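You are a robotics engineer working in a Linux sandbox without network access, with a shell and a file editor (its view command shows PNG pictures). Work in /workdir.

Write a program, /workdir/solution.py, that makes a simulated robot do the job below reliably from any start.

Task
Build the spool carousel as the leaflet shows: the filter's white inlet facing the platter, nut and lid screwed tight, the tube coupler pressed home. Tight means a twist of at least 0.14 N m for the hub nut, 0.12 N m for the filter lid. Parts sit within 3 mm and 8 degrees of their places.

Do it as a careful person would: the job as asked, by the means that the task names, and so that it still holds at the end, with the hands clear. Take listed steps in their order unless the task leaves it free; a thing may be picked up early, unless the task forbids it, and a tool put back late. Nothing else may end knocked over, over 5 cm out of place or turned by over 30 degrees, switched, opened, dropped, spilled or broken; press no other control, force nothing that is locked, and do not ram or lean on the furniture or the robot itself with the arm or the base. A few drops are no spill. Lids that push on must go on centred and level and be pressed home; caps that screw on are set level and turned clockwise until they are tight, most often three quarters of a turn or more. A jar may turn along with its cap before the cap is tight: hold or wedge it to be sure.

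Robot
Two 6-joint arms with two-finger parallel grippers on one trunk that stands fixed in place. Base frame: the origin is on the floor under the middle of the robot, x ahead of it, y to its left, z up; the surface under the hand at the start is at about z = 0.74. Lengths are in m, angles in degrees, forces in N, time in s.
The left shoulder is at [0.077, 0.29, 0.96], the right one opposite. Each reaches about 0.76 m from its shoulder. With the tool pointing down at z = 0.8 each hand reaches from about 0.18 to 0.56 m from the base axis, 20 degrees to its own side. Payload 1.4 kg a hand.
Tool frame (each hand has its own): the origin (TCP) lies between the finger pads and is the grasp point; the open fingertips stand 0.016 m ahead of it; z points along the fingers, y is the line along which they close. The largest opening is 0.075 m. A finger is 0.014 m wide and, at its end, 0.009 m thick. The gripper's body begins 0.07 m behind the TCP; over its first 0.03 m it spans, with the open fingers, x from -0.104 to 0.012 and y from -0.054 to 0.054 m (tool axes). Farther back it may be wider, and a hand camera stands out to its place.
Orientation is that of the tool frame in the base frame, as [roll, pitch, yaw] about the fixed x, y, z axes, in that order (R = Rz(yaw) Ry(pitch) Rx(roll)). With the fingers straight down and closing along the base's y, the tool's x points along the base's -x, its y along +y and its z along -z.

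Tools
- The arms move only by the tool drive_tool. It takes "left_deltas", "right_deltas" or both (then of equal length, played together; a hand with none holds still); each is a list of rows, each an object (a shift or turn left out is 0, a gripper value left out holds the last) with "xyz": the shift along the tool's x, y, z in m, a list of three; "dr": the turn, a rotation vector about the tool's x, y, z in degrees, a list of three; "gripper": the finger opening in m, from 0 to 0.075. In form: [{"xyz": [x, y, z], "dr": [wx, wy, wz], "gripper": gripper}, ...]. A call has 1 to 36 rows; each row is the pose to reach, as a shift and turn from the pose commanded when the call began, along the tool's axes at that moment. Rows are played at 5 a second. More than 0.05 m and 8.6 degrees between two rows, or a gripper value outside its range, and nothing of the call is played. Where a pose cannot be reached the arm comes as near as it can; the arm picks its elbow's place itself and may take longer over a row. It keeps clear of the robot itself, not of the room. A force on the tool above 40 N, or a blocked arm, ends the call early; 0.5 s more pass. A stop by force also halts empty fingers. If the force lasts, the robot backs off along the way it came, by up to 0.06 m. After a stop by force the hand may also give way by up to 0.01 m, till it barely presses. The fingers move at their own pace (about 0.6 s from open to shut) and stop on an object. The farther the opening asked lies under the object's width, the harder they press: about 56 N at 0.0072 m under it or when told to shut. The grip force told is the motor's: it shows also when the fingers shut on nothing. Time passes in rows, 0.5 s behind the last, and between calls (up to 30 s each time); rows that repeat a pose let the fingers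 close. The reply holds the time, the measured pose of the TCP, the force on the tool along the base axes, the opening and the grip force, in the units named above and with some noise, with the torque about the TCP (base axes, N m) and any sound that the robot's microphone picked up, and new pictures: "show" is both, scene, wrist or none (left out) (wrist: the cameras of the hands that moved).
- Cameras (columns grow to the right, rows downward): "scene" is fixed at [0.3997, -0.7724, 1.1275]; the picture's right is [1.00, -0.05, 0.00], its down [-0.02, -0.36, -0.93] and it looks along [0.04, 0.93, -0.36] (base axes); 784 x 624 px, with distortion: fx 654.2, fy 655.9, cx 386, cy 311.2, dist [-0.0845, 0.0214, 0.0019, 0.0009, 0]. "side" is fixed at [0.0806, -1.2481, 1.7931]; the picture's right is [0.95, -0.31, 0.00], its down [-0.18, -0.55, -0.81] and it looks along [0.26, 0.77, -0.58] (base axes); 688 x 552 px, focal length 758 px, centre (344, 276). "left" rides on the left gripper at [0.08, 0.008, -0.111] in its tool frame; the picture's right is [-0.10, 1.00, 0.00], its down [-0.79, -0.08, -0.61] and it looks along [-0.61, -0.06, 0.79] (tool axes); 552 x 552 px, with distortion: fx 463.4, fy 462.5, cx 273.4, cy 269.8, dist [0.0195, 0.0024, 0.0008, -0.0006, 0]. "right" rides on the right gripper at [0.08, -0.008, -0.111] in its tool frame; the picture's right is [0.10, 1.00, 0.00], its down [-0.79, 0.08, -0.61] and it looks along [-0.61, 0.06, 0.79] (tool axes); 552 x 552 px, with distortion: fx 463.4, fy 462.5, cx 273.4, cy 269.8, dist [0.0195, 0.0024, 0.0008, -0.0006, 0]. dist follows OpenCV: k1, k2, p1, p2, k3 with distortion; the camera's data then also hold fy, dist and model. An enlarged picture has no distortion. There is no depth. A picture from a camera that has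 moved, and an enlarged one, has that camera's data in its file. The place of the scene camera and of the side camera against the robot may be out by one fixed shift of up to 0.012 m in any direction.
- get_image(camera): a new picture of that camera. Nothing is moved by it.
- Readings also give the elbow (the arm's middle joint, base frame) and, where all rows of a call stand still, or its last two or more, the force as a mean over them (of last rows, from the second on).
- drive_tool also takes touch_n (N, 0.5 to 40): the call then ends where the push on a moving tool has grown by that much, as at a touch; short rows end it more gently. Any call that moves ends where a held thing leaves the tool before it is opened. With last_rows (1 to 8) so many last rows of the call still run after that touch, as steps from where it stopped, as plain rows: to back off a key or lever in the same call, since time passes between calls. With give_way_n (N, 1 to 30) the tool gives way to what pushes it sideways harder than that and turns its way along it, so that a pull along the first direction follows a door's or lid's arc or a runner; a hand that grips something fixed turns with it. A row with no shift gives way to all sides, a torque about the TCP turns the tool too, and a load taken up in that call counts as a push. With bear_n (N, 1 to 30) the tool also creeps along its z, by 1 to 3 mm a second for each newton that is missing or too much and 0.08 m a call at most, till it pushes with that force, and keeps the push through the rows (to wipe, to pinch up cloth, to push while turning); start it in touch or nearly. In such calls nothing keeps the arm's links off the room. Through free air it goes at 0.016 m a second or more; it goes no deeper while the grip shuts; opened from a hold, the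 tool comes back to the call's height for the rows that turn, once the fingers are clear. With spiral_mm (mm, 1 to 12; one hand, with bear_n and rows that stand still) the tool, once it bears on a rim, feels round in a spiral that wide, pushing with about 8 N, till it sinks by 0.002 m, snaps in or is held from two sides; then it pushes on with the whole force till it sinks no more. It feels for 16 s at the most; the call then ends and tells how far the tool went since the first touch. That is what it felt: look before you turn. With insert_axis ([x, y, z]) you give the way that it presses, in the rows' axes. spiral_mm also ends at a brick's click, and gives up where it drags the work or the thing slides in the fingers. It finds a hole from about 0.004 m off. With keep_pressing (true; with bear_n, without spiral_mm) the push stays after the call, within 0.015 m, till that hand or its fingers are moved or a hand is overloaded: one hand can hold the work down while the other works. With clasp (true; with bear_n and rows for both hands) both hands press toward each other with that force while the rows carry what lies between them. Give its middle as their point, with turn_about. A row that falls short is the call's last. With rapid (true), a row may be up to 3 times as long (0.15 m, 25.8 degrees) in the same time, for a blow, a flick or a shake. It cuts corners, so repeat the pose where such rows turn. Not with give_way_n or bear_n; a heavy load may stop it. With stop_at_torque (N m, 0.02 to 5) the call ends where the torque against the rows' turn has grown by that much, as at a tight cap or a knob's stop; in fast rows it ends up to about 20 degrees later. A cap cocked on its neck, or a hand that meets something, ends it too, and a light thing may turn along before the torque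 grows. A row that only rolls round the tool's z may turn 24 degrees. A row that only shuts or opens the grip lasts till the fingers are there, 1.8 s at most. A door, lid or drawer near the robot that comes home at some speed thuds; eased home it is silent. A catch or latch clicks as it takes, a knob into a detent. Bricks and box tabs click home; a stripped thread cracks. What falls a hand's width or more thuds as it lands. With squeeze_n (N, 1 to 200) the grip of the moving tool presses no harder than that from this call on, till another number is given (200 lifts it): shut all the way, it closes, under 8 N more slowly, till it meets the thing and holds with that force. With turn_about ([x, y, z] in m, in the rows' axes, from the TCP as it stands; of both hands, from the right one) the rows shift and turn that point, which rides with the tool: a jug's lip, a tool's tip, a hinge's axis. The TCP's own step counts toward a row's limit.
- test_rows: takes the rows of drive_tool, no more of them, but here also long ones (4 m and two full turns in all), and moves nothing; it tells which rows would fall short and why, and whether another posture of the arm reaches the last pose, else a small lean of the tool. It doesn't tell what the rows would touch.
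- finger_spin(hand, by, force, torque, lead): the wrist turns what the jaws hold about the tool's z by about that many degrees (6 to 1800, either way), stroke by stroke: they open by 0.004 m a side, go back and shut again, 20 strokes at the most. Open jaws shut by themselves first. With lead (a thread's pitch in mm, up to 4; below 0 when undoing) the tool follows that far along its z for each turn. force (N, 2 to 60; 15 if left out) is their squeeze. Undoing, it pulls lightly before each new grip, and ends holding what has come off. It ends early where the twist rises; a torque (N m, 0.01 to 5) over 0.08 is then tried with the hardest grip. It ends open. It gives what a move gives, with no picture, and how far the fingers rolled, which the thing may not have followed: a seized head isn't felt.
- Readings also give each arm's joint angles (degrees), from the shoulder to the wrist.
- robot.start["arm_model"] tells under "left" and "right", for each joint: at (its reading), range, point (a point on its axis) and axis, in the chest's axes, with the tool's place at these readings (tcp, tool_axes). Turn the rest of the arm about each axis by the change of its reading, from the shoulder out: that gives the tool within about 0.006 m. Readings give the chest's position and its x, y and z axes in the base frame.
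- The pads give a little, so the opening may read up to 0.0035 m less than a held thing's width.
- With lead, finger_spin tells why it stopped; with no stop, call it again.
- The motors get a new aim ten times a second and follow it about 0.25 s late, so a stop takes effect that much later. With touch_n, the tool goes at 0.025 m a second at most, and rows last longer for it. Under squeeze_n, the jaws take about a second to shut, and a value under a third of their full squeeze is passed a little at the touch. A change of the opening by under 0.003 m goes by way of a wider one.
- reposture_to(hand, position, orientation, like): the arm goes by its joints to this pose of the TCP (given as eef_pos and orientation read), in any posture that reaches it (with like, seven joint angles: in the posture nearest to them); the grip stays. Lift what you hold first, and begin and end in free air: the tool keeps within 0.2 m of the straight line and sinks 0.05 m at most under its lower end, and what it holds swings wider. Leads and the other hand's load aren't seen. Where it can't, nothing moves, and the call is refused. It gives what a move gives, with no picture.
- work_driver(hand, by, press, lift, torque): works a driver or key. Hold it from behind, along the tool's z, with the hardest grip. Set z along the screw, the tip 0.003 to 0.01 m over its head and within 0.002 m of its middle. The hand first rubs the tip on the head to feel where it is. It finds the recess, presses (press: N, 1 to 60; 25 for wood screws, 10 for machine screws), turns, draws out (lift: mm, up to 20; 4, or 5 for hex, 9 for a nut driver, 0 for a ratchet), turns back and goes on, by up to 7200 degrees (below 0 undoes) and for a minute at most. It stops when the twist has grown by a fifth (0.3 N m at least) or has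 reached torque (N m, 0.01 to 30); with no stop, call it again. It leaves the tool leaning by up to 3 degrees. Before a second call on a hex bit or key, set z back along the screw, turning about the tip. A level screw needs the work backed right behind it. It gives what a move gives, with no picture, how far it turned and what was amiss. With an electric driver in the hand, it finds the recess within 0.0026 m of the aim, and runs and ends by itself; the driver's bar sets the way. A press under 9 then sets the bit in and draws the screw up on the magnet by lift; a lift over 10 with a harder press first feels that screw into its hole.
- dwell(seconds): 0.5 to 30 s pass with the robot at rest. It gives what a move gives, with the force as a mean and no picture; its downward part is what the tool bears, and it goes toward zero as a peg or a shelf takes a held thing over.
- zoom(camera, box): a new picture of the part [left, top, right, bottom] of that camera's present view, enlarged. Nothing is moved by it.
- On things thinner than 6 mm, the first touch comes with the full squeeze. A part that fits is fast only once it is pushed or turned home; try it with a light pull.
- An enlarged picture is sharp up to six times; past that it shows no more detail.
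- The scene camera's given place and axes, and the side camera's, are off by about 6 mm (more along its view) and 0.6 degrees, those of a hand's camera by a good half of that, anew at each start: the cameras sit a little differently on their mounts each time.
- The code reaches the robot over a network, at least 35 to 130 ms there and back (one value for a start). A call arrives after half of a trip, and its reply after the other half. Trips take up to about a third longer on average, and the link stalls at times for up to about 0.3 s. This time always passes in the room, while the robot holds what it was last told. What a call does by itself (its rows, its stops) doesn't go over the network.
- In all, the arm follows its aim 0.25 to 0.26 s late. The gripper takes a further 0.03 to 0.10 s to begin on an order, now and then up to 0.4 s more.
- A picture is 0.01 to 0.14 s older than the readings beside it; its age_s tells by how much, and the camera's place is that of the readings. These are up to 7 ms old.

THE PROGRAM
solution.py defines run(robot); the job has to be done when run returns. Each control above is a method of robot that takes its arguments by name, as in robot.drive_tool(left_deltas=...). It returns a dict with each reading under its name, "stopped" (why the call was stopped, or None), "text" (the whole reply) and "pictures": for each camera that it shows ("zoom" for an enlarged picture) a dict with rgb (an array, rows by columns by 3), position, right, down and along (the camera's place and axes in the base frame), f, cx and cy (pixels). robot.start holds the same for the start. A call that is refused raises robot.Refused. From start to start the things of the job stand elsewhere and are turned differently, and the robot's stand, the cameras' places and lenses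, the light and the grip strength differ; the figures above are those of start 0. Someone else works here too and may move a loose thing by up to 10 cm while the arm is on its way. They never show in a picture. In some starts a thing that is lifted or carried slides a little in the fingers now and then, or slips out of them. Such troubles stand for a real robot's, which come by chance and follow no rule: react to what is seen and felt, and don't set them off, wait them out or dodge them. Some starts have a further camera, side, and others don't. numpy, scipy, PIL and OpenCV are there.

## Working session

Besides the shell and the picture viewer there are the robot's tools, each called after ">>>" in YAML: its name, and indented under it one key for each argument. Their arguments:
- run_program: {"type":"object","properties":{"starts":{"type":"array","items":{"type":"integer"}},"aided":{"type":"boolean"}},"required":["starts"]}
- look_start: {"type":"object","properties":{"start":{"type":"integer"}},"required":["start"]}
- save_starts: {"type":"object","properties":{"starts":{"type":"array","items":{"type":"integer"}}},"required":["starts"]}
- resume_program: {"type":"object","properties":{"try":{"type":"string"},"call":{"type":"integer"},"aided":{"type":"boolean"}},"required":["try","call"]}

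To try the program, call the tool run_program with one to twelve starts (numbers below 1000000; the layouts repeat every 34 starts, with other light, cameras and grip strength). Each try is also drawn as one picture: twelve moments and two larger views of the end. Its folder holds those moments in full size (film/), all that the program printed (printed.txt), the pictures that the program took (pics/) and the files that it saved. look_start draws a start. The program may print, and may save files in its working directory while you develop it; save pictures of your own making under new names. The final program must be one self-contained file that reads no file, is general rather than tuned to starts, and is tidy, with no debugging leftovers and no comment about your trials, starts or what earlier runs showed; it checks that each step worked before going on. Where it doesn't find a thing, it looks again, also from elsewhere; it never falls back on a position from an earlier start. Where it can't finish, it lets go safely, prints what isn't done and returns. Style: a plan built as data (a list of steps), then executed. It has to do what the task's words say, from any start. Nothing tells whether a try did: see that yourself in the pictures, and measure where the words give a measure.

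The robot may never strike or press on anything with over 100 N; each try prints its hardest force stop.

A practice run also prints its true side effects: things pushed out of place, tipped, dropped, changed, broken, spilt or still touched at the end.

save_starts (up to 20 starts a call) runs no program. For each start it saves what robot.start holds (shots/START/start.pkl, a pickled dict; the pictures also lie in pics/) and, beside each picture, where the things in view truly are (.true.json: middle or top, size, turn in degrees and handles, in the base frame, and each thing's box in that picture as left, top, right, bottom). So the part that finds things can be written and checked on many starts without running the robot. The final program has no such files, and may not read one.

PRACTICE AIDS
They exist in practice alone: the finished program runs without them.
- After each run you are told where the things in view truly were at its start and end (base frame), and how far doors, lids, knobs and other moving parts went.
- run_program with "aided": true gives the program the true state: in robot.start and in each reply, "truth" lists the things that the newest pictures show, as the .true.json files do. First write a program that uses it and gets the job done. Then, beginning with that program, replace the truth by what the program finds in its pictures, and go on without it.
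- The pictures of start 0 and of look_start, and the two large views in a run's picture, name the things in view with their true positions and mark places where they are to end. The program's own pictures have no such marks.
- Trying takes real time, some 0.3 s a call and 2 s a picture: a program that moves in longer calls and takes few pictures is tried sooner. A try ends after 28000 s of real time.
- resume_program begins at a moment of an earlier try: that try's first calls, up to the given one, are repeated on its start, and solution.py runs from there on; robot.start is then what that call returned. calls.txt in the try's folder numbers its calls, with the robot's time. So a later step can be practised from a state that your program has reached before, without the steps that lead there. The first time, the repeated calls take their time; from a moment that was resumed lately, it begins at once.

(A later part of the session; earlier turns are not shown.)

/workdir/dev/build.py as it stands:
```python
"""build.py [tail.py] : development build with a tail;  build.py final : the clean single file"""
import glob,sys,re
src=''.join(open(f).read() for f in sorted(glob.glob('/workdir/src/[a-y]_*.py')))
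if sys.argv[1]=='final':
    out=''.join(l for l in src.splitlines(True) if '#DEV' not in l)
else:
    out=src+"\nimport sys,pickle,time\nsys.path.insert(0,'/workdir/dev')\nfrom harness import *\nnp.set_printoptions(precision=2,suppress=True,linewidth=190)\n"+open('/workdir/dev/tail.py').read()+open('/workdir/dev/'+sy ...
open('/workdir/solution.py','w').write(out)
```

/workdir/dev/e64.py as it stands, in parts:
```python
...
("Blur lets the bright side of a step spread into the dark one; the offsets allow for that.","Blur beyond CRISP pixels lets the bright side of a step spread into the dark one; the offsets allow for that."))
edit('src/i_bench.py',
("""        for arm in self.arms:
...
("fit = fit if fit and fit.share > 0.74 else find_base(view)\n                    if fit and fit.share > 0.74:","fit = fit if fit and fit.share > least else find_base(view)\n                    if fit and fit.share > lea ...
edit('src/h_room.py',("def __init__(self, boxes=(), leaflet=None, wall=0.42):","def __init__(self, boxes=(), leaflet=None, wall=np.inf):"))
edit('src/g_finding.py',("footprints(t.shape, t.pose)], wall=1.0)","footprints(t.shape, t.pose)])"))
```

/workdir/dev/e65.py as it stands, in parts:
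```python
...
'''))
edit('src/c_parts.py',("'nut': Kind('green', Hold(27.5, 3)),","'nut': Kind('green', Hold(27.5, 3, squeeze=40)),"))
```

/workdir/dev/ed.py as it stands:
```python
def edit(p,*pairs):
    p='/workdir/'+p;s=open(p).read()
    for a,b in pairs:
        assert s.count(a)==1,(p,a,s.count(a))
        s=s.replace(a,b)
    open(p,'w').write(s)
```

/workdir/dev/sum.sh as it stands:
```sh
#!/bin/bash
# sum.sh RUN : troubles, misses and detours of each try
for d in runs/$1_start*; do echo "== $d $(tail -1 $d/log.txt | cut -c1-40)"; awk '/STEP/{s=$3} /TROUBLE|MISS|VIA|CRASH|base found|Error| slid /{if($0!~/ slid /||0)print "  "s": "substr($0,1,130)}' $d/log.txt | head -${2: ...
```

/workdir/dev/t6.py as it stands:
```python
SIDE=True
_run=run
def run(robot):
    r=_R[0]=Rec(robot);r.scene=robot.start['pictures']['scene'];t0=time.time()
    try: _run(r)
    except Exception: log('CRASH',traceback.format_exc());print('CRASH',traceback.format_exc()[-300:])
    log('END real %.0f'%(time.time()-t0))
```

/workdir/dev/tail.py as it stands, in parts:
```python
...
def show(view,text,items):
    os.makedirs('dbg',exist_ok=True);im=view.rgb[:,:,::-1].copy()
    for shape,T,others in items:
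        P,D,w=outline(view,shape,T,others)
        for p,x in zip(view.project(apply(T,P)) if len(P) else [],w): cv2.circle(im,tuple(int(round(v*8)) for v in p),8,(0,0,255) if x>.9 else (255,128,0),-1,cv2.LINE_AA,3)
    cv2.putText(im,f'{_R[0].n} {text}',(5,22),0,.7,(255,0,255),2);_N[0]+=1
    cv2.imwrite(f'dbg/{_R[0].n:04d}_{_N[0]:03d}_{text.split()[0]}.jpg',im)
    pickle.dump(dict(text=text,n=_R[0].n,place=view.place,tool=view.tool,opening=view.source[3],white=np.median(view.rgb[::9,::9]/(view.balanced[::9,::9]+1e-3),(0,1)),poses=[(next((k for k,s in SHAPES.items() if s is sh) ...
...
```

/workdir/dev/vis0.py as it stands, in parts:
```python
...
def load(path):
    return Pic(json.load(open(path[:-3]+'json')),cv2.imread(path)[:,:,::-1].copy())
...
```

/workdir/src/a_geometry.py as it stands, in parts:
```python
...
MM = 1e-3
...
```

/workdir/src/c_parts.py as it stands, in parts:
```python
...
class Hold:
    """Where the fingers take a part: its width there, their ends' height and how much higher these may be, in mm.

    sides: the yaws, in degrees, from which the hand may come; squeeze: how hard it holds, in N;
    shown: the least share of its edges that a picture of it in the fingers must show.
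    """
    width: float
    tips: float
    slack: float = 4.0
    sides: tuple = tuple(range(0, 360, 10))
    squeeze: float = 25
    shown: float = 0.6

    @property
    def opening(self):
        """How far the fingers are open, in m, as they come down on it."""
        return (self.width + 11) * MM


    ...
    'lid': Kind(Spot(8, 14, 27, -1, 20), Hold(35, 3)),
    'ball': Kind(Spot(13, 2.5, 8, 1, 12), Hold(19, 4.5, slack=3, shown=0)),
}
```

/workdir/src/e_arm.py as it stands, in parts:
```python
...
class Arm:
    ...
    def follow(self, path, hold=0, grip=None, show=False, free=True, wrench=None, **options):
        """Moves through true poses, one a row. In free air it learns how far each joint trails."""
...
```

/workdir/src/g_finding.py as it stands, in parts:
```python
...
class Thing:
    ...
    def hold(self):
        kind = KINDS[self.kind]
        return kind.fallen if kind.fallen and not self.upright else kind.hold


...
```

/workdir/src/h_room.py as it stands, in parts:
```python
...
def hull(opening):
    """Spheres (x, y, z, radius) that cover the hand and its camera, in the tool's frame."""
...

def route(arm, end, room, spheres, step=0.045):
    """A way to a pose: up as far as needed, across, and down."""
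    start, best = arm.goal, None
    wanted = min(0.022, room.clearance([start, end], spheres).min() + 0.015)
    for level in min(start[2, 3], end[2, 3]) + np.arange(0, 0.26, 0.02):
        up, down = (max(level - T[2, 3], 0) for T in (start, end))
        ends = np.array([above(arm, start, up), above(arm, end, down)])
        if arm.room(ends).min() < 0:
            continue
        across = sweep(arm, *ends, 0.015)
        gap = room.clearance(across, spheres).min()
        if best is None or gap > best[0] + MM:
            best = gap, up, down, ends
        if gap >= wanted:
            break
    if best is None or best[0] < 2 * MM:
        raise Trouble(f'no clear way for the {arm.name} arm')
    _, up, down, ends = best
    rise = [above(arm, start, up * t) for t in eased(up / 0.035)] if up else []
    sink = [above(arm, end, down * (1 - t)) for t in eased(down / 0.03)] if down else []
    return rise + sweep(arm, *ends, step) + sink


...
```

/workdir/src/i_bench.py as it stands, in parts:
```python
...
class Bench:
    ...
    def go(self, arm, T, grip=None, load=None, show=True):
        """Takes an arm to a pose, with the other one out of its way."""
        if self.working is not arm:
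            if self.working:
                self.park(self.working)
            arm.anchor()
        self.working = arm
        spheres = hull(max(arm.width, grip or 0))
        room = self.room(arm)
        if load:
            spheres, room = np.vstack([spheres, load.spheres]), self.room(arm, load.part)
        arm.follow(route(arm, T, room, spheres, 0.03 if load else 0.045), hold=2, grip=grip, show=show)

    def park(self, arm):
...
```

```bash
cd /workdir && cat > dev/e67.py <<'EOF'
from ed import edit
edit('src/c_parts.py',
('''    shown: the least share of its edges that a picture of it in the fingers must show.
''','''    shown: the least share of its edges that a picture of it in the fingers must show;
    pace: how far it is carried in a row, in mm; little for a part that would roll on if it fell.
'''),
('''    shown: float = 0.6
''','''    shown: float = 0.6
    pace: float = 30
'''),
("Hold(19, 4.5, slack=3, shown=0)","Hold(19, 4.5, slack=3, shown=0, pace=12)"))
edit('src/i_bench.py',
('''        spheres = hull(max(arm.width, grip or 0))
        room = self.room(arm)
        if load:
            spheres, room = np.vstack([spheres, load.spheres]), self.room(arm, load.part)
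        arm.follow(route(arm, T, room, spheres, 0.03 if load else 0.045), hold=2, grip=grip, show=show)
''','''        spheres, room, pace = hull(max(arm.width, grip or 0)), self.room(arm), 45
        if load:
            spheres, room, pace = np.vstack([spheres, load.spheres]), self.room(arm, load.part), load.hold.pace
        arm.follow(route(arm, T, room, spheres, pace * MM), hold=2, grip=grip, show=show)
'''))
edit('src/h_room.py',("def route(arm, end, room, spheres, step=0.045):","def route(arm, end, room, spheres, step):"))
EOF
PYTHONPATH=$PYTHONPATH:dev python3 dev/e67.py && grep -n "route(" src/*.py && cp -r src old/src_042 && python3 dev/build.py t6.py
```

```text
src/h_room.py:106:def route(arm, end, room, spheres, step):
src/i_bench.py:64:        arm.follow(route(arm, T, room, spheres, pace * MM), hold=2, grip=grip, show=show)
```

>>> run_program:
  starts: [119,120,121,122,123,124,125,151]

```text
start 119: the program ran to its end; ended at 1305 s after 658 calls; force stops 0; side effects: none; picture: runs/042_start119/film.png
truly, at the start (base frame, m): carousel base middle [0.358, -0.04, 0.773], turned -93.0 degrees; ball cage middle [0.416, 0.302, 0.749], turned -23.0 degrees; steel ball middle [0.325, 0.167, 0.749], turned 40.0 degrees; steel ball middle [0.343, -0.206, 0.749], turned 169.0 degrees; steel ball middle [0.581, -0.197, 0.749], turned 74.0 degrees; steel ball middle [0.611, 0.077, 0.749], turned 46.0 degrees; steel ball middle [0.483, -0.219, 0.749], turned 2.0 degrees; steel ball middle [0.419, 0.165, 0.749], turned 84.0 degrees; spool platter middle [0.578, 0.269, 0.753], turned -2.0 degrees; ball bearing middle [0.566, 0.105, 0.759], turned -90.0 degrees; hub adapter middle [0.282, -0.195, 0.751], turned 178.0 degrees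; brass washer middle [0.566, 0.05, 0.757], turned -90.0 degrees; filter post middle [0.566, -0.01, 0.786], turned -90.0 degrees; filter housing middle [0.486, -0.3, 0.759], turned -30.0 degrees; felt wiper middle [0.492, -0.181, 0.749], turned -12.0 degrees; hub nut middle [0.299, -0.34, 0.746], turned -122.0 degrees
truly, at the end (base frame, m): carousel base middle [0.358, -0.04, 0.773], turned -93.0 degrees; ball cage middle [0.36, -0.006, 0.755], turned -64.0 degrees; steel ball middle [0.383, 0.029, 0.755], turned 83.0 degrees; steel ball middle [0.402, -0.008, 0.755], turned 148.0 degrees; steel ball middle [0.336, -0.041, 0.755], turned -5.0 degrees; steel ball middle [0.379, -0.044, 0.755], turned -8.0 degrees; steel ball middle [0.342, 0.032, 0.755], turned 93.0 degrees; steel ball middle [0.319, -0.004, 0.755], turned -43.0 degrees; spool platter middle [0.36, -0.006, 0.778], turned -24.0 degrees; ball bearing middle [0.36, -0.006, 0.787], turned 80.0 degrees; hub adapter middle [0.36, -0.006, 0.78], turned 168.0 degrees; brass washer middle [0.36, -0.006, 0.792], turned -143.0 degrees; filter post middle [0.354, -0.125, 0.786], turned -3.0 degrees; filter housing middle [0.354, -0.121, 0.831], turned -93.0 degrees; felt wiper middle [0.354, -0.125, 0.839], turned -37.0 degrees; hub nut middle [0.36, -0.006, 0.8], turned -56.0 degrees
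The carousel is built.

start 120: the program ran to its end; ended at 1226 s after 633 calls; force stops 0; side effects: none; picture: runs/042_start120/film.png
truly, at the start (base frame, m): carousel base middle [0.401, 0.084, 0.773], turned -92.0 degrees; ball cage middle [0.365, 0.353, 0.749], turned -35.0 degrees; steel ball middle [0.447, 0.246, 0.749], turned 20.0 degrees; steel ball middle [0.6, -0.075, 0.749], turned 61.0 degrees; steel ball middle [0.674, 0.277, 0.749], turned 21.0 degrees; steel ball middle [0.505, 0.245, 0.749], turned 10.0 degrees; steel ball middle [0.425, -0.27, 0.749], turned 19.0 degrees; steel ball middle [0.357, -0.123, 0.749], turned 6.0 degrees; spool platter middle [0.543, 0.392, 0.753], turned 68.0 degrees; ball bearing middle [0.619, 0.211, 0.759], turned -86.0 degrees; hub adapter middle [0.459, -0.159, 0.751], turned 147.0 degrees; brass washer middle [0.623, 0.156, 0.757], turned -86.0 degrees; filter post middle [0.627, 0.096, 0.786], turned -86.0 degrees; filter housing middle [0.54, -0.253, 0.759], turned -66.0 degrees; felt wiper middle [0.518, 0.033, 0.749], turned -159.0 degrees; hub nut middle [0.361, -0.07, 0.746], turned 163.0 degrees
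truly, at the end (base frame, m): carousel base middle [0.401, 0.084, 0.773], turned -91.0 degrees; ball cage middle [0.402, 0.117, 0.755], turned -71.0 degrees; steel ball middle [0.444, 0.109, 0.755], turned -6.0 degrees; steel ball middle [0.415, 0.077, 0.755], turned -8.0 degrees; steel ball middle [0.375, 0.085, 0.755], turned -47.0 degrees; steel ball middle [0.43, 0.15, 0.755], turned 29.0 degrees; steel ball middle [0.36, 0.126, 0.755], turned 137.0 degrees; steel ball middle [0.388, 0.157, 0.755], turned 131.0 degrees; spool platter middle [0.401, 0.118, 0.778], turned -73.0 degrees; ball bearing middle [0.401, 0.118, 0.787], turned -109.0 degrees; hub adapter middle [0.401, 0.118, 0.78], turned -52.0 degrees; brass washer middle [0.401, 0.118, 0.792], turned -152.0 degrees; filter post middle [0.398, -0.002, 0.786], turned -92.0 degrees; filter housing middle [0.399, 0.002, 0.831], turned -94.0 degrees; felt wiper middle [0.398, -0.002, 0.839], turned -170.0 degrees; hub nut middle [0.401, 0.118, 0.8], turned -145.0 degrees
The carousel is built.

start 121: the program ran to its end; ended at 1334 s after 684 calls; force stops 0; side effects: none; picture: runs/042_start121/film.png
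truly, at the start (base frame, m): carousel base middle [0.36, 0.018, 0.773], turned 76.0 degrees; ball cage middle [0.39, 0.215, 0.749], turned 174.0 degrees; steel ball middle [0.611, 0.145, 0.749], turned -159.0 degrees; steel ball middle [0.332, 0.295, 0.749], turned -87.0 degrees; steel ball middle [0.514, 0.247, 0.749], turned -65.0 degrees; steel ball middle [0.278, -0.129, 0.749], turned -91.0 degrees; steel ball middle [0.322, -0.21, 0.749], turned -86.0 degrees; steel ball middle [0.476, -0.137, 0.749], turned 100.0 degrees; spool platter middle [0.51, 0.384, 0.753], turned 82.0 degrees; ball bearing middle [0.566, 0.155, 0.759], turned -90.0 degrees; hub adapter middle [0.351, -0.15, 0.751], turned -100.0 degrees; brass washer middle [0.566, 0.1, 0.757], turned -90.0 degrees; filter post middle [0.566, 0.04, 0.786], turned -90.0 degrees; filter housing middle [0.259, -0.206, 0.759], turned -63.0 degrees; felt wiper middle [0.473, 0.143, 0.75], turned 90.0 degrees; hub nut middle [0.449, -0.291, 0.746], turned -7.0 degrees
truly, at the end (base frame, m): carousel base middle [0.36, 0.018, 0.773], turned 76.0 degrees; ball cage middle [0.352, -0.014, 0.755], turned 176.0 degrees; steel ball middle [0.394, -0.017, 0.755], turned -170.0 degrees; steel ball middle [0.329, -0.048, 0.755], turned -151.0 degrees; steel ball middle [0.333, 0.023, 0.755], turned -63.0 degrees; steel ball middle [0.31, -0.011, 0.755], turned 52.0 degrees; steel ball middle [0.37, -0.052, 0.755], turned 54.0 degrees; spool platter middle [0.352, -0.015, 0.778], turned 35.0 degrees; ball bearing middle [0.352, -0.015, 0.787], turned 41.0 degrees; hub adapter middle [0.352, -0.015, 0.78], turned -59.0 degrees; brass washer middle [0.352, -0.015, 0.792], turned 43.0 degrees; filter post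 middle [0.381, 0.101, 0.786], turned -104.0 degrees; filter housing middle [0.38, 0.098, 0.831], turned 77.0 degrees; hub nut middle [0.352, -0.015, 0.8], turned 79.0 degrees; filter lid middle [0.381, 0.101, 0.851], turned -134.0 degrees; tube coupler middle [0.381, 0.101, 0.874], turned 27.0 degrees
The carousel is built.

start 122: the program ran to its end; ended at 1363 s after 722 calls; force stops 0; side effects: none; picture: runs/042_start122/film.png
truly, at the start (base frame, m): carousel base middle [0.43, 0.095, 0.773], turned -91.0 degrees; ball cage middle [0.389, 0.293, 0.749], turned -143.0 degrees; steel ball middle [0.324, 0.105, 0.749], turned -47.0 degrees; steel ball middle [0.639, -0.159, 0.749], turned 121.0 degrees; steel ball middle [0.485, -0.114, 0.749], turned 49.0 degrees; steel ball middle [0.449, -0.075, 0.749], turned -92.0 degrees; steel ball middle [0.326, 0.191, 0.749], turned 88.0 degrees; steel ball middle [0.388, -0.118, 0.749], turned 157.0 degrees; spool platter middle [0.57, 0.366, 0.753], turned 55.0 degrees; ball bearing middle [0.616, 0.217, 0.759], turned -86.0 degrees; hub adapter middle [0.325, -0.158, 0.751], turned 30.0 degrees; brass washer middle [0.62, 0.162, 0.757], turned -86.0 degrees; filter post middle [0.624, 0.102, 0.786], turned -86.0 degrees; filter housing middle [0.443, -0.188, 0.759], turned -33.0 degrees; felt wiper middle [0.594, -0.212, 0.749], turned 162.0 degrees; hub nut middle [0.449, -0.272, 0.746], turned 0.0 degrees
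truly, at the end (base frame, m): carousel base middle [0.43, 0.095, 0.773], turned -91.0 degrees; ball cage middle [0.43, 0.129, 0.755], turned -162.0 degrees; steel ball middle [0.47, 0.141, 0.755], turned -28.0 degrees; steel ball middle [0.46, 0.101, 0.755], turned 168.0 degrees; steel ball middle [0.422, 0.088, 0.755], turned 30.0 degrees; steel ball middle [0.39, 0.117, 0.755], turned -164.0 degrees; steel ball middle [0.439, 0.171, 0.755], turned 136.0 degrees; steel ball middle [0.398, 0.157, 0.755], turned -69.0 degrees; spool platter middle [0.43, 0.129, 0.778], turned -36.0 degrees; ball bearing middle [0.431, 0.129, 0.787], turned -144.0 degrees; hub adapter middle [0.431, 0.129, 0.78], turned 25.0 degrees; brass washer middle [0.43, 0.129, 0.792], turned -97.0 degrees; filter post middle [0.428, 0.009, 0.786], turned -93.0 degrees; filter housing middle [0.428, 0.013, 0.831], turned -95.0 degrees; felt wiper middle [0.428, 0.009, 0.839], turned -157.0 degrees; hub nut middle [0.431, 0.129, 0.8], turned 122.0 degrees
The carousel is built.

start 123: the program ran to its end; ended at 1362 s after 717 calls; force stops 0; side effects: none; picture: runs/042_start123/film.png
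truly, at the start (base frame, m): carousel base middle [0.342, 0.011, 0.773], turned -94.0 degrees; ball cage middle [0.32, 0.256, 0.749], turned 5.0 degrees; steel ball middle [0.47, 0.25, 0.749], turned 47.0 degrees; steel ball middle [0.413, 0.195, 0.749], turned -95.0 degrees; steel ball middle [0.424, -0.088, 0.749], turned -89.0 degrees; steel ball middle [0.449, -0.257, 0.749], turned 59.0 degrees; steel ball middle [0.311, -0.237, 0.749], turned -147.0 degrees; steel ball middle [0.483, 0.185, 0.749], turned 88.0 degrees; spool platter middle [0.556, 0.369, 0.753], turned -64.0 degrees; ball bearing middle [0.609, 0.068, 0.759], turned -95.0 degrees; hub adapter middle [0.363, -0.167, 0.751], turned -90.0 degrees; brass washer middle [0.605, 0.014, 0.757], turned -95.0 degrees; filter post middle [0.6, -0.046, 0.786], turned -95.0 degrees; filter housing middle [0.295, -0.302, 0.759], turned 170.0 degrees; felt wiper middle [0.534, -0.247, 0.749], turned 49.0 degrees; hub nut middle [0.271, -0.176, 0.746], turned -93.0 degrees
truly, at the end (base frame, m): carousel base middle [0.342, 0.011, 0.773], turned -94.0 degrees; ball cage middle [0.344, 0.045, 0.755], turned -54.0 degrees; steel ball middle [0.361, 0.084, 0.755], turned 79.0 degrees; steel ball middle [0.387, 0.049, 0.755], turned -111.0 degrees; steel ball middle [0.328, 0.006, 0.755], turned -139.0 degrees; steel ball middle [0.369, 0.011, 0.755], turned 38.0 degrees; steel ball middle [0.32, 0.079, 0.755], turned -63.0 degrees; steel ball middle [0.302, 0.04, 0.755], turned -17.0 degrees; spool platter middle [0.345, 0.045, 0.778], turned 33.0 degrees; ball bearing middle [0.345, 0.045, 0.787], turned -154.0 degrees; hub adapter middle [0.344, 0.045, 0.78], turned -44.0 degrees; brass washer middle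 [0.344, 0.045, 0.792], turned -147.0 degrees; filter post middle [0.337, -0.075, 0.786], turned -5.0 degrees; filter housing middle [0.337, -0.071, 0.831], turned -96.0 degrees; felt wiper middle [0.336, -0.075, 0.839], turned 16.0 degrees; hub nut middle [0.344, 0.045, 0.8], turned -58.0 degrees
The carousel is built.

start 124: the program ran to its end; ended at 1365 s after 732 calls; force stops 0; side effects: none; picture: runs/042_start124/film.png
truly, at the start (base frame, m): carousel base middle [0.424, 0.086, 0.773], turned -92.0 degrees; ball cage middle [0.415, 0.304, 0.749], turned 40.0 degrees; steel ball middle [0.425, -0.055, 0.749], turned -95.0 degrees; steel ball middle [0.522, 0.279, 0.749], turned 177.0 degrees; steel ball middle [0.676, -0.12, 0.749], turned 170.0 degrees; steel ball middle [0.461, -0.094, 0.749], turned -34.0 degrees; steel ball middle [0.368, -0.11, 0.749], turned 74.0 degrees; steel ball middle [0.355, -0.06, 0.749], turned -111.0 degrees; spool platter middle [0.605, 0.385, 0.753], turned 82.0 degrees; ball bearing middle [0.602, 0.186, 0.759], turned -87.0 degrees; hub adapter middle [0.55, -0.288, 0.751], turned -77.0 degrees; brass washer middle [0.604, 0.131, 0.757], turned -87.0 degrees; filter post middle [0.607, 0.071, 0.786], turned -87.0 degrees; filter housing middle [0.405, -0.254, 0.759], turned -57.0 degrees; felt wiper middle [0.665, 0.255, 0.749], turned 0.0 degrees; hub nut middle [0.317, 0.063, 0.746], turned -87.0 degrees
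truly, at the end (base frame, m): carousel base middle [0.424, 0.086, 0.773], turned -92.0 degrees; ball cage middle [0.425, 0.12, 0.755], turned 8.0 degrees; steel ball middle [0.4, 0.153, 0.755], turned 32.0 degrees; steel ball middle [0.467, 0.126, 0.755], turned 151.0 degrees; steel ball middle [0.451, 0.086, 0.755], turned -162.0 degrees; steel ball middle [0.409, 0.082, 0.755], turned -46.0 degrees; steel ball middle [0.384, 0.114, 0.755], turned 4.0 degrees; steel ball middle [0.44, 0.159, 0.755], turned -47.0 degrees; spool platter middle [0.425, 0.12, 0.778], turned -126.0 degrees; ball bearing middle [0.425, 0.12, 0.787], turned -97.0 degrees; hub adapter middle [0.425, 0.12, 0.78], turned -26.0 degrees; brass washer middle [0.425, 0.12, 0.792], turned -135.0 degrees; filter post middle [0.42, 0.0, 0.786], turned -92.0 degrees; filter housing middle [0.421, 0.004, 0.831], turned -93.0 degrees; felt wiper middle [0.42, 0.0, 0.839], turned 23.0 degrees; hub nut middle [0.425, 0.12, 0.8], turned -88.0 degrees
The carousel is built.

start 125: the program ran to its end; ended at 1306 s after 739 calls; force stops 0; side effects: none; picture: runs/042_start125/film.png
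truly, at the start (base frame, m): carousel base middle [0.401, 0.13, 0.773], turned -90.0 degrees; ball cage middle [0.388, 0.344, 0.749], turned -17.0 degrees; steel ball middle [0.504, 0.121, 0.749], turned -46.0 degrees; steel ball middle [0.509, 0.268, 0.749], turned 173.0 degrees; steel ball middle [0.333, 0.48, 0.749], turned -170.0 degrees; steel ball middle [0.371, -0.049, 0.749], turned 0.0 degrees; steel ball middle [0.504, -0.009, 0.749], turned -82.0 degrees; steel ball middle [0.466, -0.15, 0.749], turned -175.0 degrees; spool platter middle [0.619, 0.448, 0.753], turned -23.0 degrees; ball bearing middle [0.616, 0.255, 0.759], turned -90.0 degrees; hub adapter middle [0.359, -0.101, 0.751], turned 90.0 degrees; brass washer middle [0.616, 0.2, 0.757], turned -90.0 degrees; filter post middle [0.616, 0.14, 0.786], turned -90.0 degrees; filter housing middle [0.426, -0.027, 0.759], turned -97.0 degrees; felt wiper middle [0.508, -0.188, 0.749], turned -155.0 degrees; hub nut middle [0.412, -0.226, 0.746], turned -166.0 degrees
truly, at the end (base frame, m): carousel base middle [0.401, 0.13, 0.773], turned -90.0 degrees; ball cage middle [0.401, 0.163, 0.755], turned -50.0 degrees; steel ball middle [0.373, 0.195, 0.755], turned 65.0 degrees; steel ball middle [0.415, 0.202, 0.755], turned -159.0 degrees; steel ball middle [0.443, 0.171, 0.755], turned 147.0 degrees; steel ball middle [0.36, 0.156, 0.755], turned -5.0 degrees; steel ball middle [0.388, 0.124, 0.755], turned -117.0 degrees; steel ball middle [0.429, 0.132, 0.755], turned -147.0 degrees; spool platter middle [0.401, 0.164, 0.778], turned -52.0 degrees; ball bearing middle [0.401, 0.164, 0.787], turned -151.0 degrees; hub adapter middle [0.4, 0.164, 0.78], turned 32.0 degrees; brass washer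 middle [0.401, 0.164, 0.792], turned -91.0 degrees; filter post middle [0.4, 0.044, 0.786], turned -90.0 degrees; filter housing middle [0.4, 0.048, 0.831], turned -90.0 degrees; felt wiper middle [0.4, 0.044, 0.839], turned -122.0 degrees; hub nut middle [0.401, 0.164, 0.8], turned -15.0 degrees
The carousel is built.

start 151: the program ran to its end; ended at 1371 s after 746 calls; force stops 0; side effects: none; picture: runs/042_start151/film.png
truly, at the start (base frame, m): carousel base middle [0.421, 0.088, 0.773], turned -91.0 degrees; ball cage middle [0.372, 0.402, 0.749], turned 96.0 degrees; steel ball middle [0.674, 0.081, 0.749], turned 39.0 degrees; steel ball middle [0.56, 0.254, 0.749], turned -130.0 degrees; steel ball middle [0.319, 0.265, 0.749], turned -11.0 degrees; steel ball middle [0.478, -0.129, 0.749], turned -147.0 degrees; steel ball middle [0.6, -0.023, 0.755], turned 44.0 degrees; steel ball middle [0.313, 0.063, 0.749], turned -42.0 degrees; spool platter middle [0.541, 0.407, 0.753], turned 141.0 degrees; ball bearing middle [0.599, 0.189, 0.759], turned -91.0 degrees; hub adapter middle [0.387, -0.084, 0.751], turned -18.0 degrees; brass washer middle [0.597, 0.134, 0.757], turned -91.0 degrees; filter post middle [0.596, 0.074, 0.786], turned -91.0 degrees; filter housing middle [0.36, -0.257, 0.759], turned -114.0 degrees; felt wiper middle [0.585, -0.172, 0.749], turned -56.0 degrees; hub nut middle [0.31, -0.073, 0.746], turned -129.0 degrees
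truly, at the end (base frame, m): carousel base middle [0.421, 0.088, 0.773], turned -91.0 degrees; ball cage middle [0.422, 0.122, 0.755], turned 49.0 degrees; steel ball middle [0.436, 0.082, 0.755], turned 25.0 degrees; steel ball middle [0.408, 0.161, 0.755], turned -64.0 degrees; steel ball middle [0.463, 0.113, 0.755], turned -29.0 degrees; steel ball middle [0.38, 0.13, 0.755], turned 121.0 degrees; steel ball middle [0.395, 0.09, 0.755], turned 8.0 degrees; steel ball middle [0.45, 0.153, 0.755], turned -25.0 degrees; spool platter middle [0.422, 0.122, 0.778], turned 166.0 degrees; ball bearing middle [0.422, 0.122, 0.787], turned 69.0 degrees; hub adapter middle [0.421, 0.122, 0.78], turned 114.0 degrees; brass washer middle [0.422, 0.122, 0.792], turned -53.0 degrees; filter post middle [0.42, 0.002, 0.786], turned -91.0 degrees; filter housing middle [0.359, -0.062, 0.754], turned -103.0 degrees; felt wiper middle [0.367, -0.067, 0.756], turned -99.0 degrees; hub nut middle [0.422, 0.122, 0.8], turned -113.0 degrees
Stopped: there is no free place for the coupler.
Not fitted: coupler.
```

```bash
cd /workdir; dev/sum.sh 042 | tail -60; tail -80 runs/042_start151/log.txt | cut -c1-220
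```

```text
== runs/042_start119 [658] END real 1944
  ball: [199] TROUBLE the fingers did not get hold of the ball
  ball: [214] TROUBLE the ball was not where it had been seen
== runs/042_start120 [633] END real 1896
  washer: [260] TROUBLE the washer was not where it had been seen
  washer: [284]   MISS
  lid: [528] TROUBLE the lid was not where it had been seen
== runs/042_start121 [684] END real 2094
  washer: [275]   MISS
  housing: [510]   MISS
  coupler: [639] coupler left 4.83 at 611 -6 765 yaw -44 pitch 40 VIA [0.42 0.18]
== runs/042_start122 [722] END real 2097
  ball: [172] ball right 5.28 at 635 -162 758 yaw 25 pitch 35 VIA [ 0.34 -0.06]
  nut: [314]   MISS
  nut: [325]   MISS
  nut: [337]   MISS
== runs/042_start123 [717] END real 2095
  cage: [51] TROUBLE the left arm was stopped: stopped in row 16 (left hand): the held thing left the tool; the commanded pose is now the 
  bearing: [272] bearing left 6.10 at 594 69 775 yaw -24 pitch 30 VIA [0.38 0.16]
  bearing: [284] TROUBLE the fingers did not get hold of the bearing
  bearing: [288] bearing left 6.35 at 595 66 774 yaw 7 pitch 34 VIA [0.38 0.16]
  bearing: [316]   MISS
  washer: [340] TROUBLE the fingers did not get hold of the washer
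  washer: [359]   MISS
  nut: [392]   MISS
== runs/042_start124 [732] END real 2068
  ball: [179] ball right 5.81 at 669 -120 757 yaw 30 pitch 45 VIA [ 0.38 -0.08]
  bearing: [285] TROUBLE the fingers did not get hold of the bearing
  bearing: [303]   MISS
  felt: [565]   MISS
  felt: [571]   MISS
  felt: [577]   MISS
  felt: [583]   MISS
  felt: [593]   MISS
  felt: [594] TROUBLE the felt does not go in
== runs/042_start125 [739] END real 2148
  nut: [298]   MISS
  post: [541]   MISS
  post: [551]   MISS
== runs/042_start151 [746] END real 2286
  ball: [163] post left 8.23 at 578 75 821 yaw -9 pitch 30 VIA [0.38 0.3 ]
  adapter: [237]   MISS
  coupler: [632] TROUBLE the coupler does not sit right
  coupler: [660]   MISS
  coupler: [670]   MISS
  coupler: [680]   MISS
  coupler: [690]   MISS
  coupler: [700]   MISS
  coupler: [701] TROUBLE the coupler does not go in
  coupler: [727] TROUBLE nothing bears the coupler
  coupler: [728] TROUBLE there is no free place for the coupler
  coupler: [736] TROUBLE nothing bears the coupler
  coupler: [737] TROUBLE there is no free place for the coupler
  coupler: [738] TROUBLE there is no free place for the coupler
[680]   sunk to 3: [ 8.78 -7.23 15.76] [-2.1  3.3  2.2] 
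[680]   MISS
[682]   held 0.68 118 (0.3 0.2 0.1 | -0.0 0.5 1.0)
[682]   slid 0.72 118 (0.6 0.2 -0.1 | -0.0 1.2 0.9)
[682]   base 0.77 29 (2.5 -0.1 0.7 | -0.3 -0.3 -0.3) z 0.1
[682]   close 0.96 29 (0.0 -0.4 -0.1 | 0.1 0.1 0.2)
[682]   measure lid 0.12 0.44 79 (2.5 -1.3 0.0 | -0.0 -0.0 0.4)
[687]   settled [ 3.02 -2.2  17.01]
[689]   held 0.71 118 (0.1 0.2 0.4 | 0.1 0.1 1.0)
[689]   slid 0.73 118 (1.1 0.1 -0.2 | 0.1 0.9 1.2)
[689]   base 0.74 77 (-0.8 0.2 -1.6 | 0.3 0.1 0.1) z -1.7
[689]   close 0.73 77 (-0.0 0.0 0.0 | -0.0 0.0 -0.0)
[689]   measure lid 0.13 0.56 78 (0.2 1.8 -0.0 | 0.1 0.0 -4.4)
[689]   before [ 3.46 -1.77 19.45] q3 88
[690]   sunk to 3: [10.54 -8.74 16.36] [-1.7  2.4  2.3] 
[690]   MISS
[692]   held 0.65 118 (0.4 0.1 0.2 | -0.1 -0.3 1.2)
[692]   slid 0.72 116 (3.2 0.1 -0.8 | 0.0 -2.8 1.7)
[692]   base 0.90 15 (0.9 -0.2 1.6 | -0.4 -0.0 -0.3) z -0.1
[692]   measure lid 0.14 0.24 78 (1.6 1.4 -0.0 | -0.1 0.1 -4.2)
[697]   settled [ 4.59 -3.71 18.26]
[699]   held 0.70 118 (0.2 0.3 0.2 | 0.2 0.3 1.7)
[699]   slid 0.77 118 (0.6 0.3 -0.2 | 0.3 1.2 1.4)
[699]   base 0.62 62 (-1.3 1.4 0.7 | -0.1 0.1 -0.1) z -1.0
[699]   close 0.73 61 (-0.1 0.3 0.1 | -0.1 -0.1 -0.1)
[699]   measure lid 0.13 0.45 78 (0.9 1.4 0.0 | -0.0 -0.0 -3.7)
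[699]   before [ 6.36 -5.52 17.16] q3 87
[700]   sunk to 3: [10.25 -9.11 16.21] [ 3.3 -3.5  2.7] 
[700]   MISS
[701] TROUBLE the coupler does not go in
[702]   put 0.33 at 372 -94 791 yaw -44 pitch 22
[704]   held 0.66 114 (0.7 0.7 -0.0 | 0.7 1.1 2.7)
[704]   slid 0.77 114 (-1.4 0.6 0.3 | 0.6 5.5 0.8)
[708] STEP coupler t 1295.7
[708] coupler right 2.28 at 382 -103 767 yaw -40 pitch -15 
[712]   measure coupler 0.41 0.47 132 (7.9 -10.0 0.0 | -0.1 0.2 24.2)
[712]   measure coupler 0.89 0.98 115 (0.2 -3.8 6.1 | 14.7 93.6 -54.2)
[712]   grasp 5.94 at 407 -132 757 yaw -224 pitch 15
[715]   measure coupler 0.87 0.94 129 (0.1 1.0 0.3 | -0.0 -0.1 0.2)
[715]   grasp 5.79 at 408 -131 757 yaw -224 pitch 15
[717]   down [0.53 0.12 2.01] q3 103
[718]   shut 2.4 49.9 [ 0.77 -0.12  2.5 ]
[719]   put 2.18 at 409 -9 916 yaw -73 pitch -75
[722]   held 0.94 16 (0.3 0.3 0.0 | -0.0 0.0 -0.7)
[722]   base 0.92 53 (1.7 -0.9 0.2 | -0.2 -0.2 -0.2) z -0.7
[722]   close 0.92 92 (0.1 0.1 -0.0 | -0.1 0.0 0.0)
[722]   measure lid 0.00 0.33 0 (0.0 0.0 0.0 | 0.0 -0.1 -8.0)
[723]   settled [ 0.62 -0.21 11.45]
[725]   held 0.85 17 (0.7 0.2 -0.1 | 0.0 -0.3 -0.3)
[725]   base 0.97 59 (-0.8 0.0 0.2 | 0.1 0.1 0.1) z -0.5
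[725]   close 0.94 93 (0.1 0.4 -0.4 | -0.0 -0.1 -0.0)
[725]   measure lid 0.00 0.50 0 (0.0 0.0 0.0 | 0.0 -0.0 -8.0)
[725]   before [ 1.31 -0.78 11.64] q3 91
[726]   sunk to 3: [-0.33 -0.1   2.03] [ 0.1 -1.4  1.7] 
[727]   press 3 [ -2.82  -2.31 -10.43] [-4.8  0.1  1.7] 
[727] TROUBLE nothing bears the coupler
[728] TROUBLE there is no free place for the coupler
[729] STEP coupler t 1344.2
[729]   put 2.18 at 409 -9 917 yaw -73 pitch -75
[731]   held 0.94 16 (0.5 0.3 -0.1 | -0.1 0.2 -0.8)
[731]   base 0.94 54 (0.4 -0.7 0.2 | -0.0 0.1 -0.0) z -0.6
[731]   close 0.85 86 (0.1 0.4 -0.4 | -0.0 -0.1 -0.0)
[731]   measure lid 0.00 0.33 0 (0.0 0.0 0.0 | 0.0 -0.0 -8.0)
[732]   settled [-0.26  0.3  10.86]
[734]   held 0.89 16 (0.5 0.3 -0.0 | -0.0 -0.1 -0.8)
[734]   base 0.93 59 (0.0 0.1 0.7 | 0.1 0.1 0.0) z -0.3
[734]   close 0.94 96 (0.0 0.3 -0.2 | -0.0 -0.1 -0.0)
[734]   measure lid 0.00 0.25 0 (0.0 0.0 0.0 | 0.0 -0.0 -8.0)
[734]   before [-0.49  0.06 10.61] q3 89
[735]   sunk to 3: [-0.91 -0.12  2.85] [-2.5  0.4  1.4] 
[736]   press 3 [ -1.36  -1.57 -10.08] [ 1.9 -0.6 -0.2] 
[736] TROUBLE nothing bears the coupler
[737] TROUBLE there is no free place for the coupler
[738] TROUBLE there is no free place for the coupler
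[739] TROUBLE there is no free place for the coupler
[740] TROUBLE there is no free place for the coupler
[741] TROUBLE there is no free place for the coupler
[742] TROUBLE there is no free place for the coupler
[743] TROUBLE there is no free place for the coupler
[746] END real 2286
```

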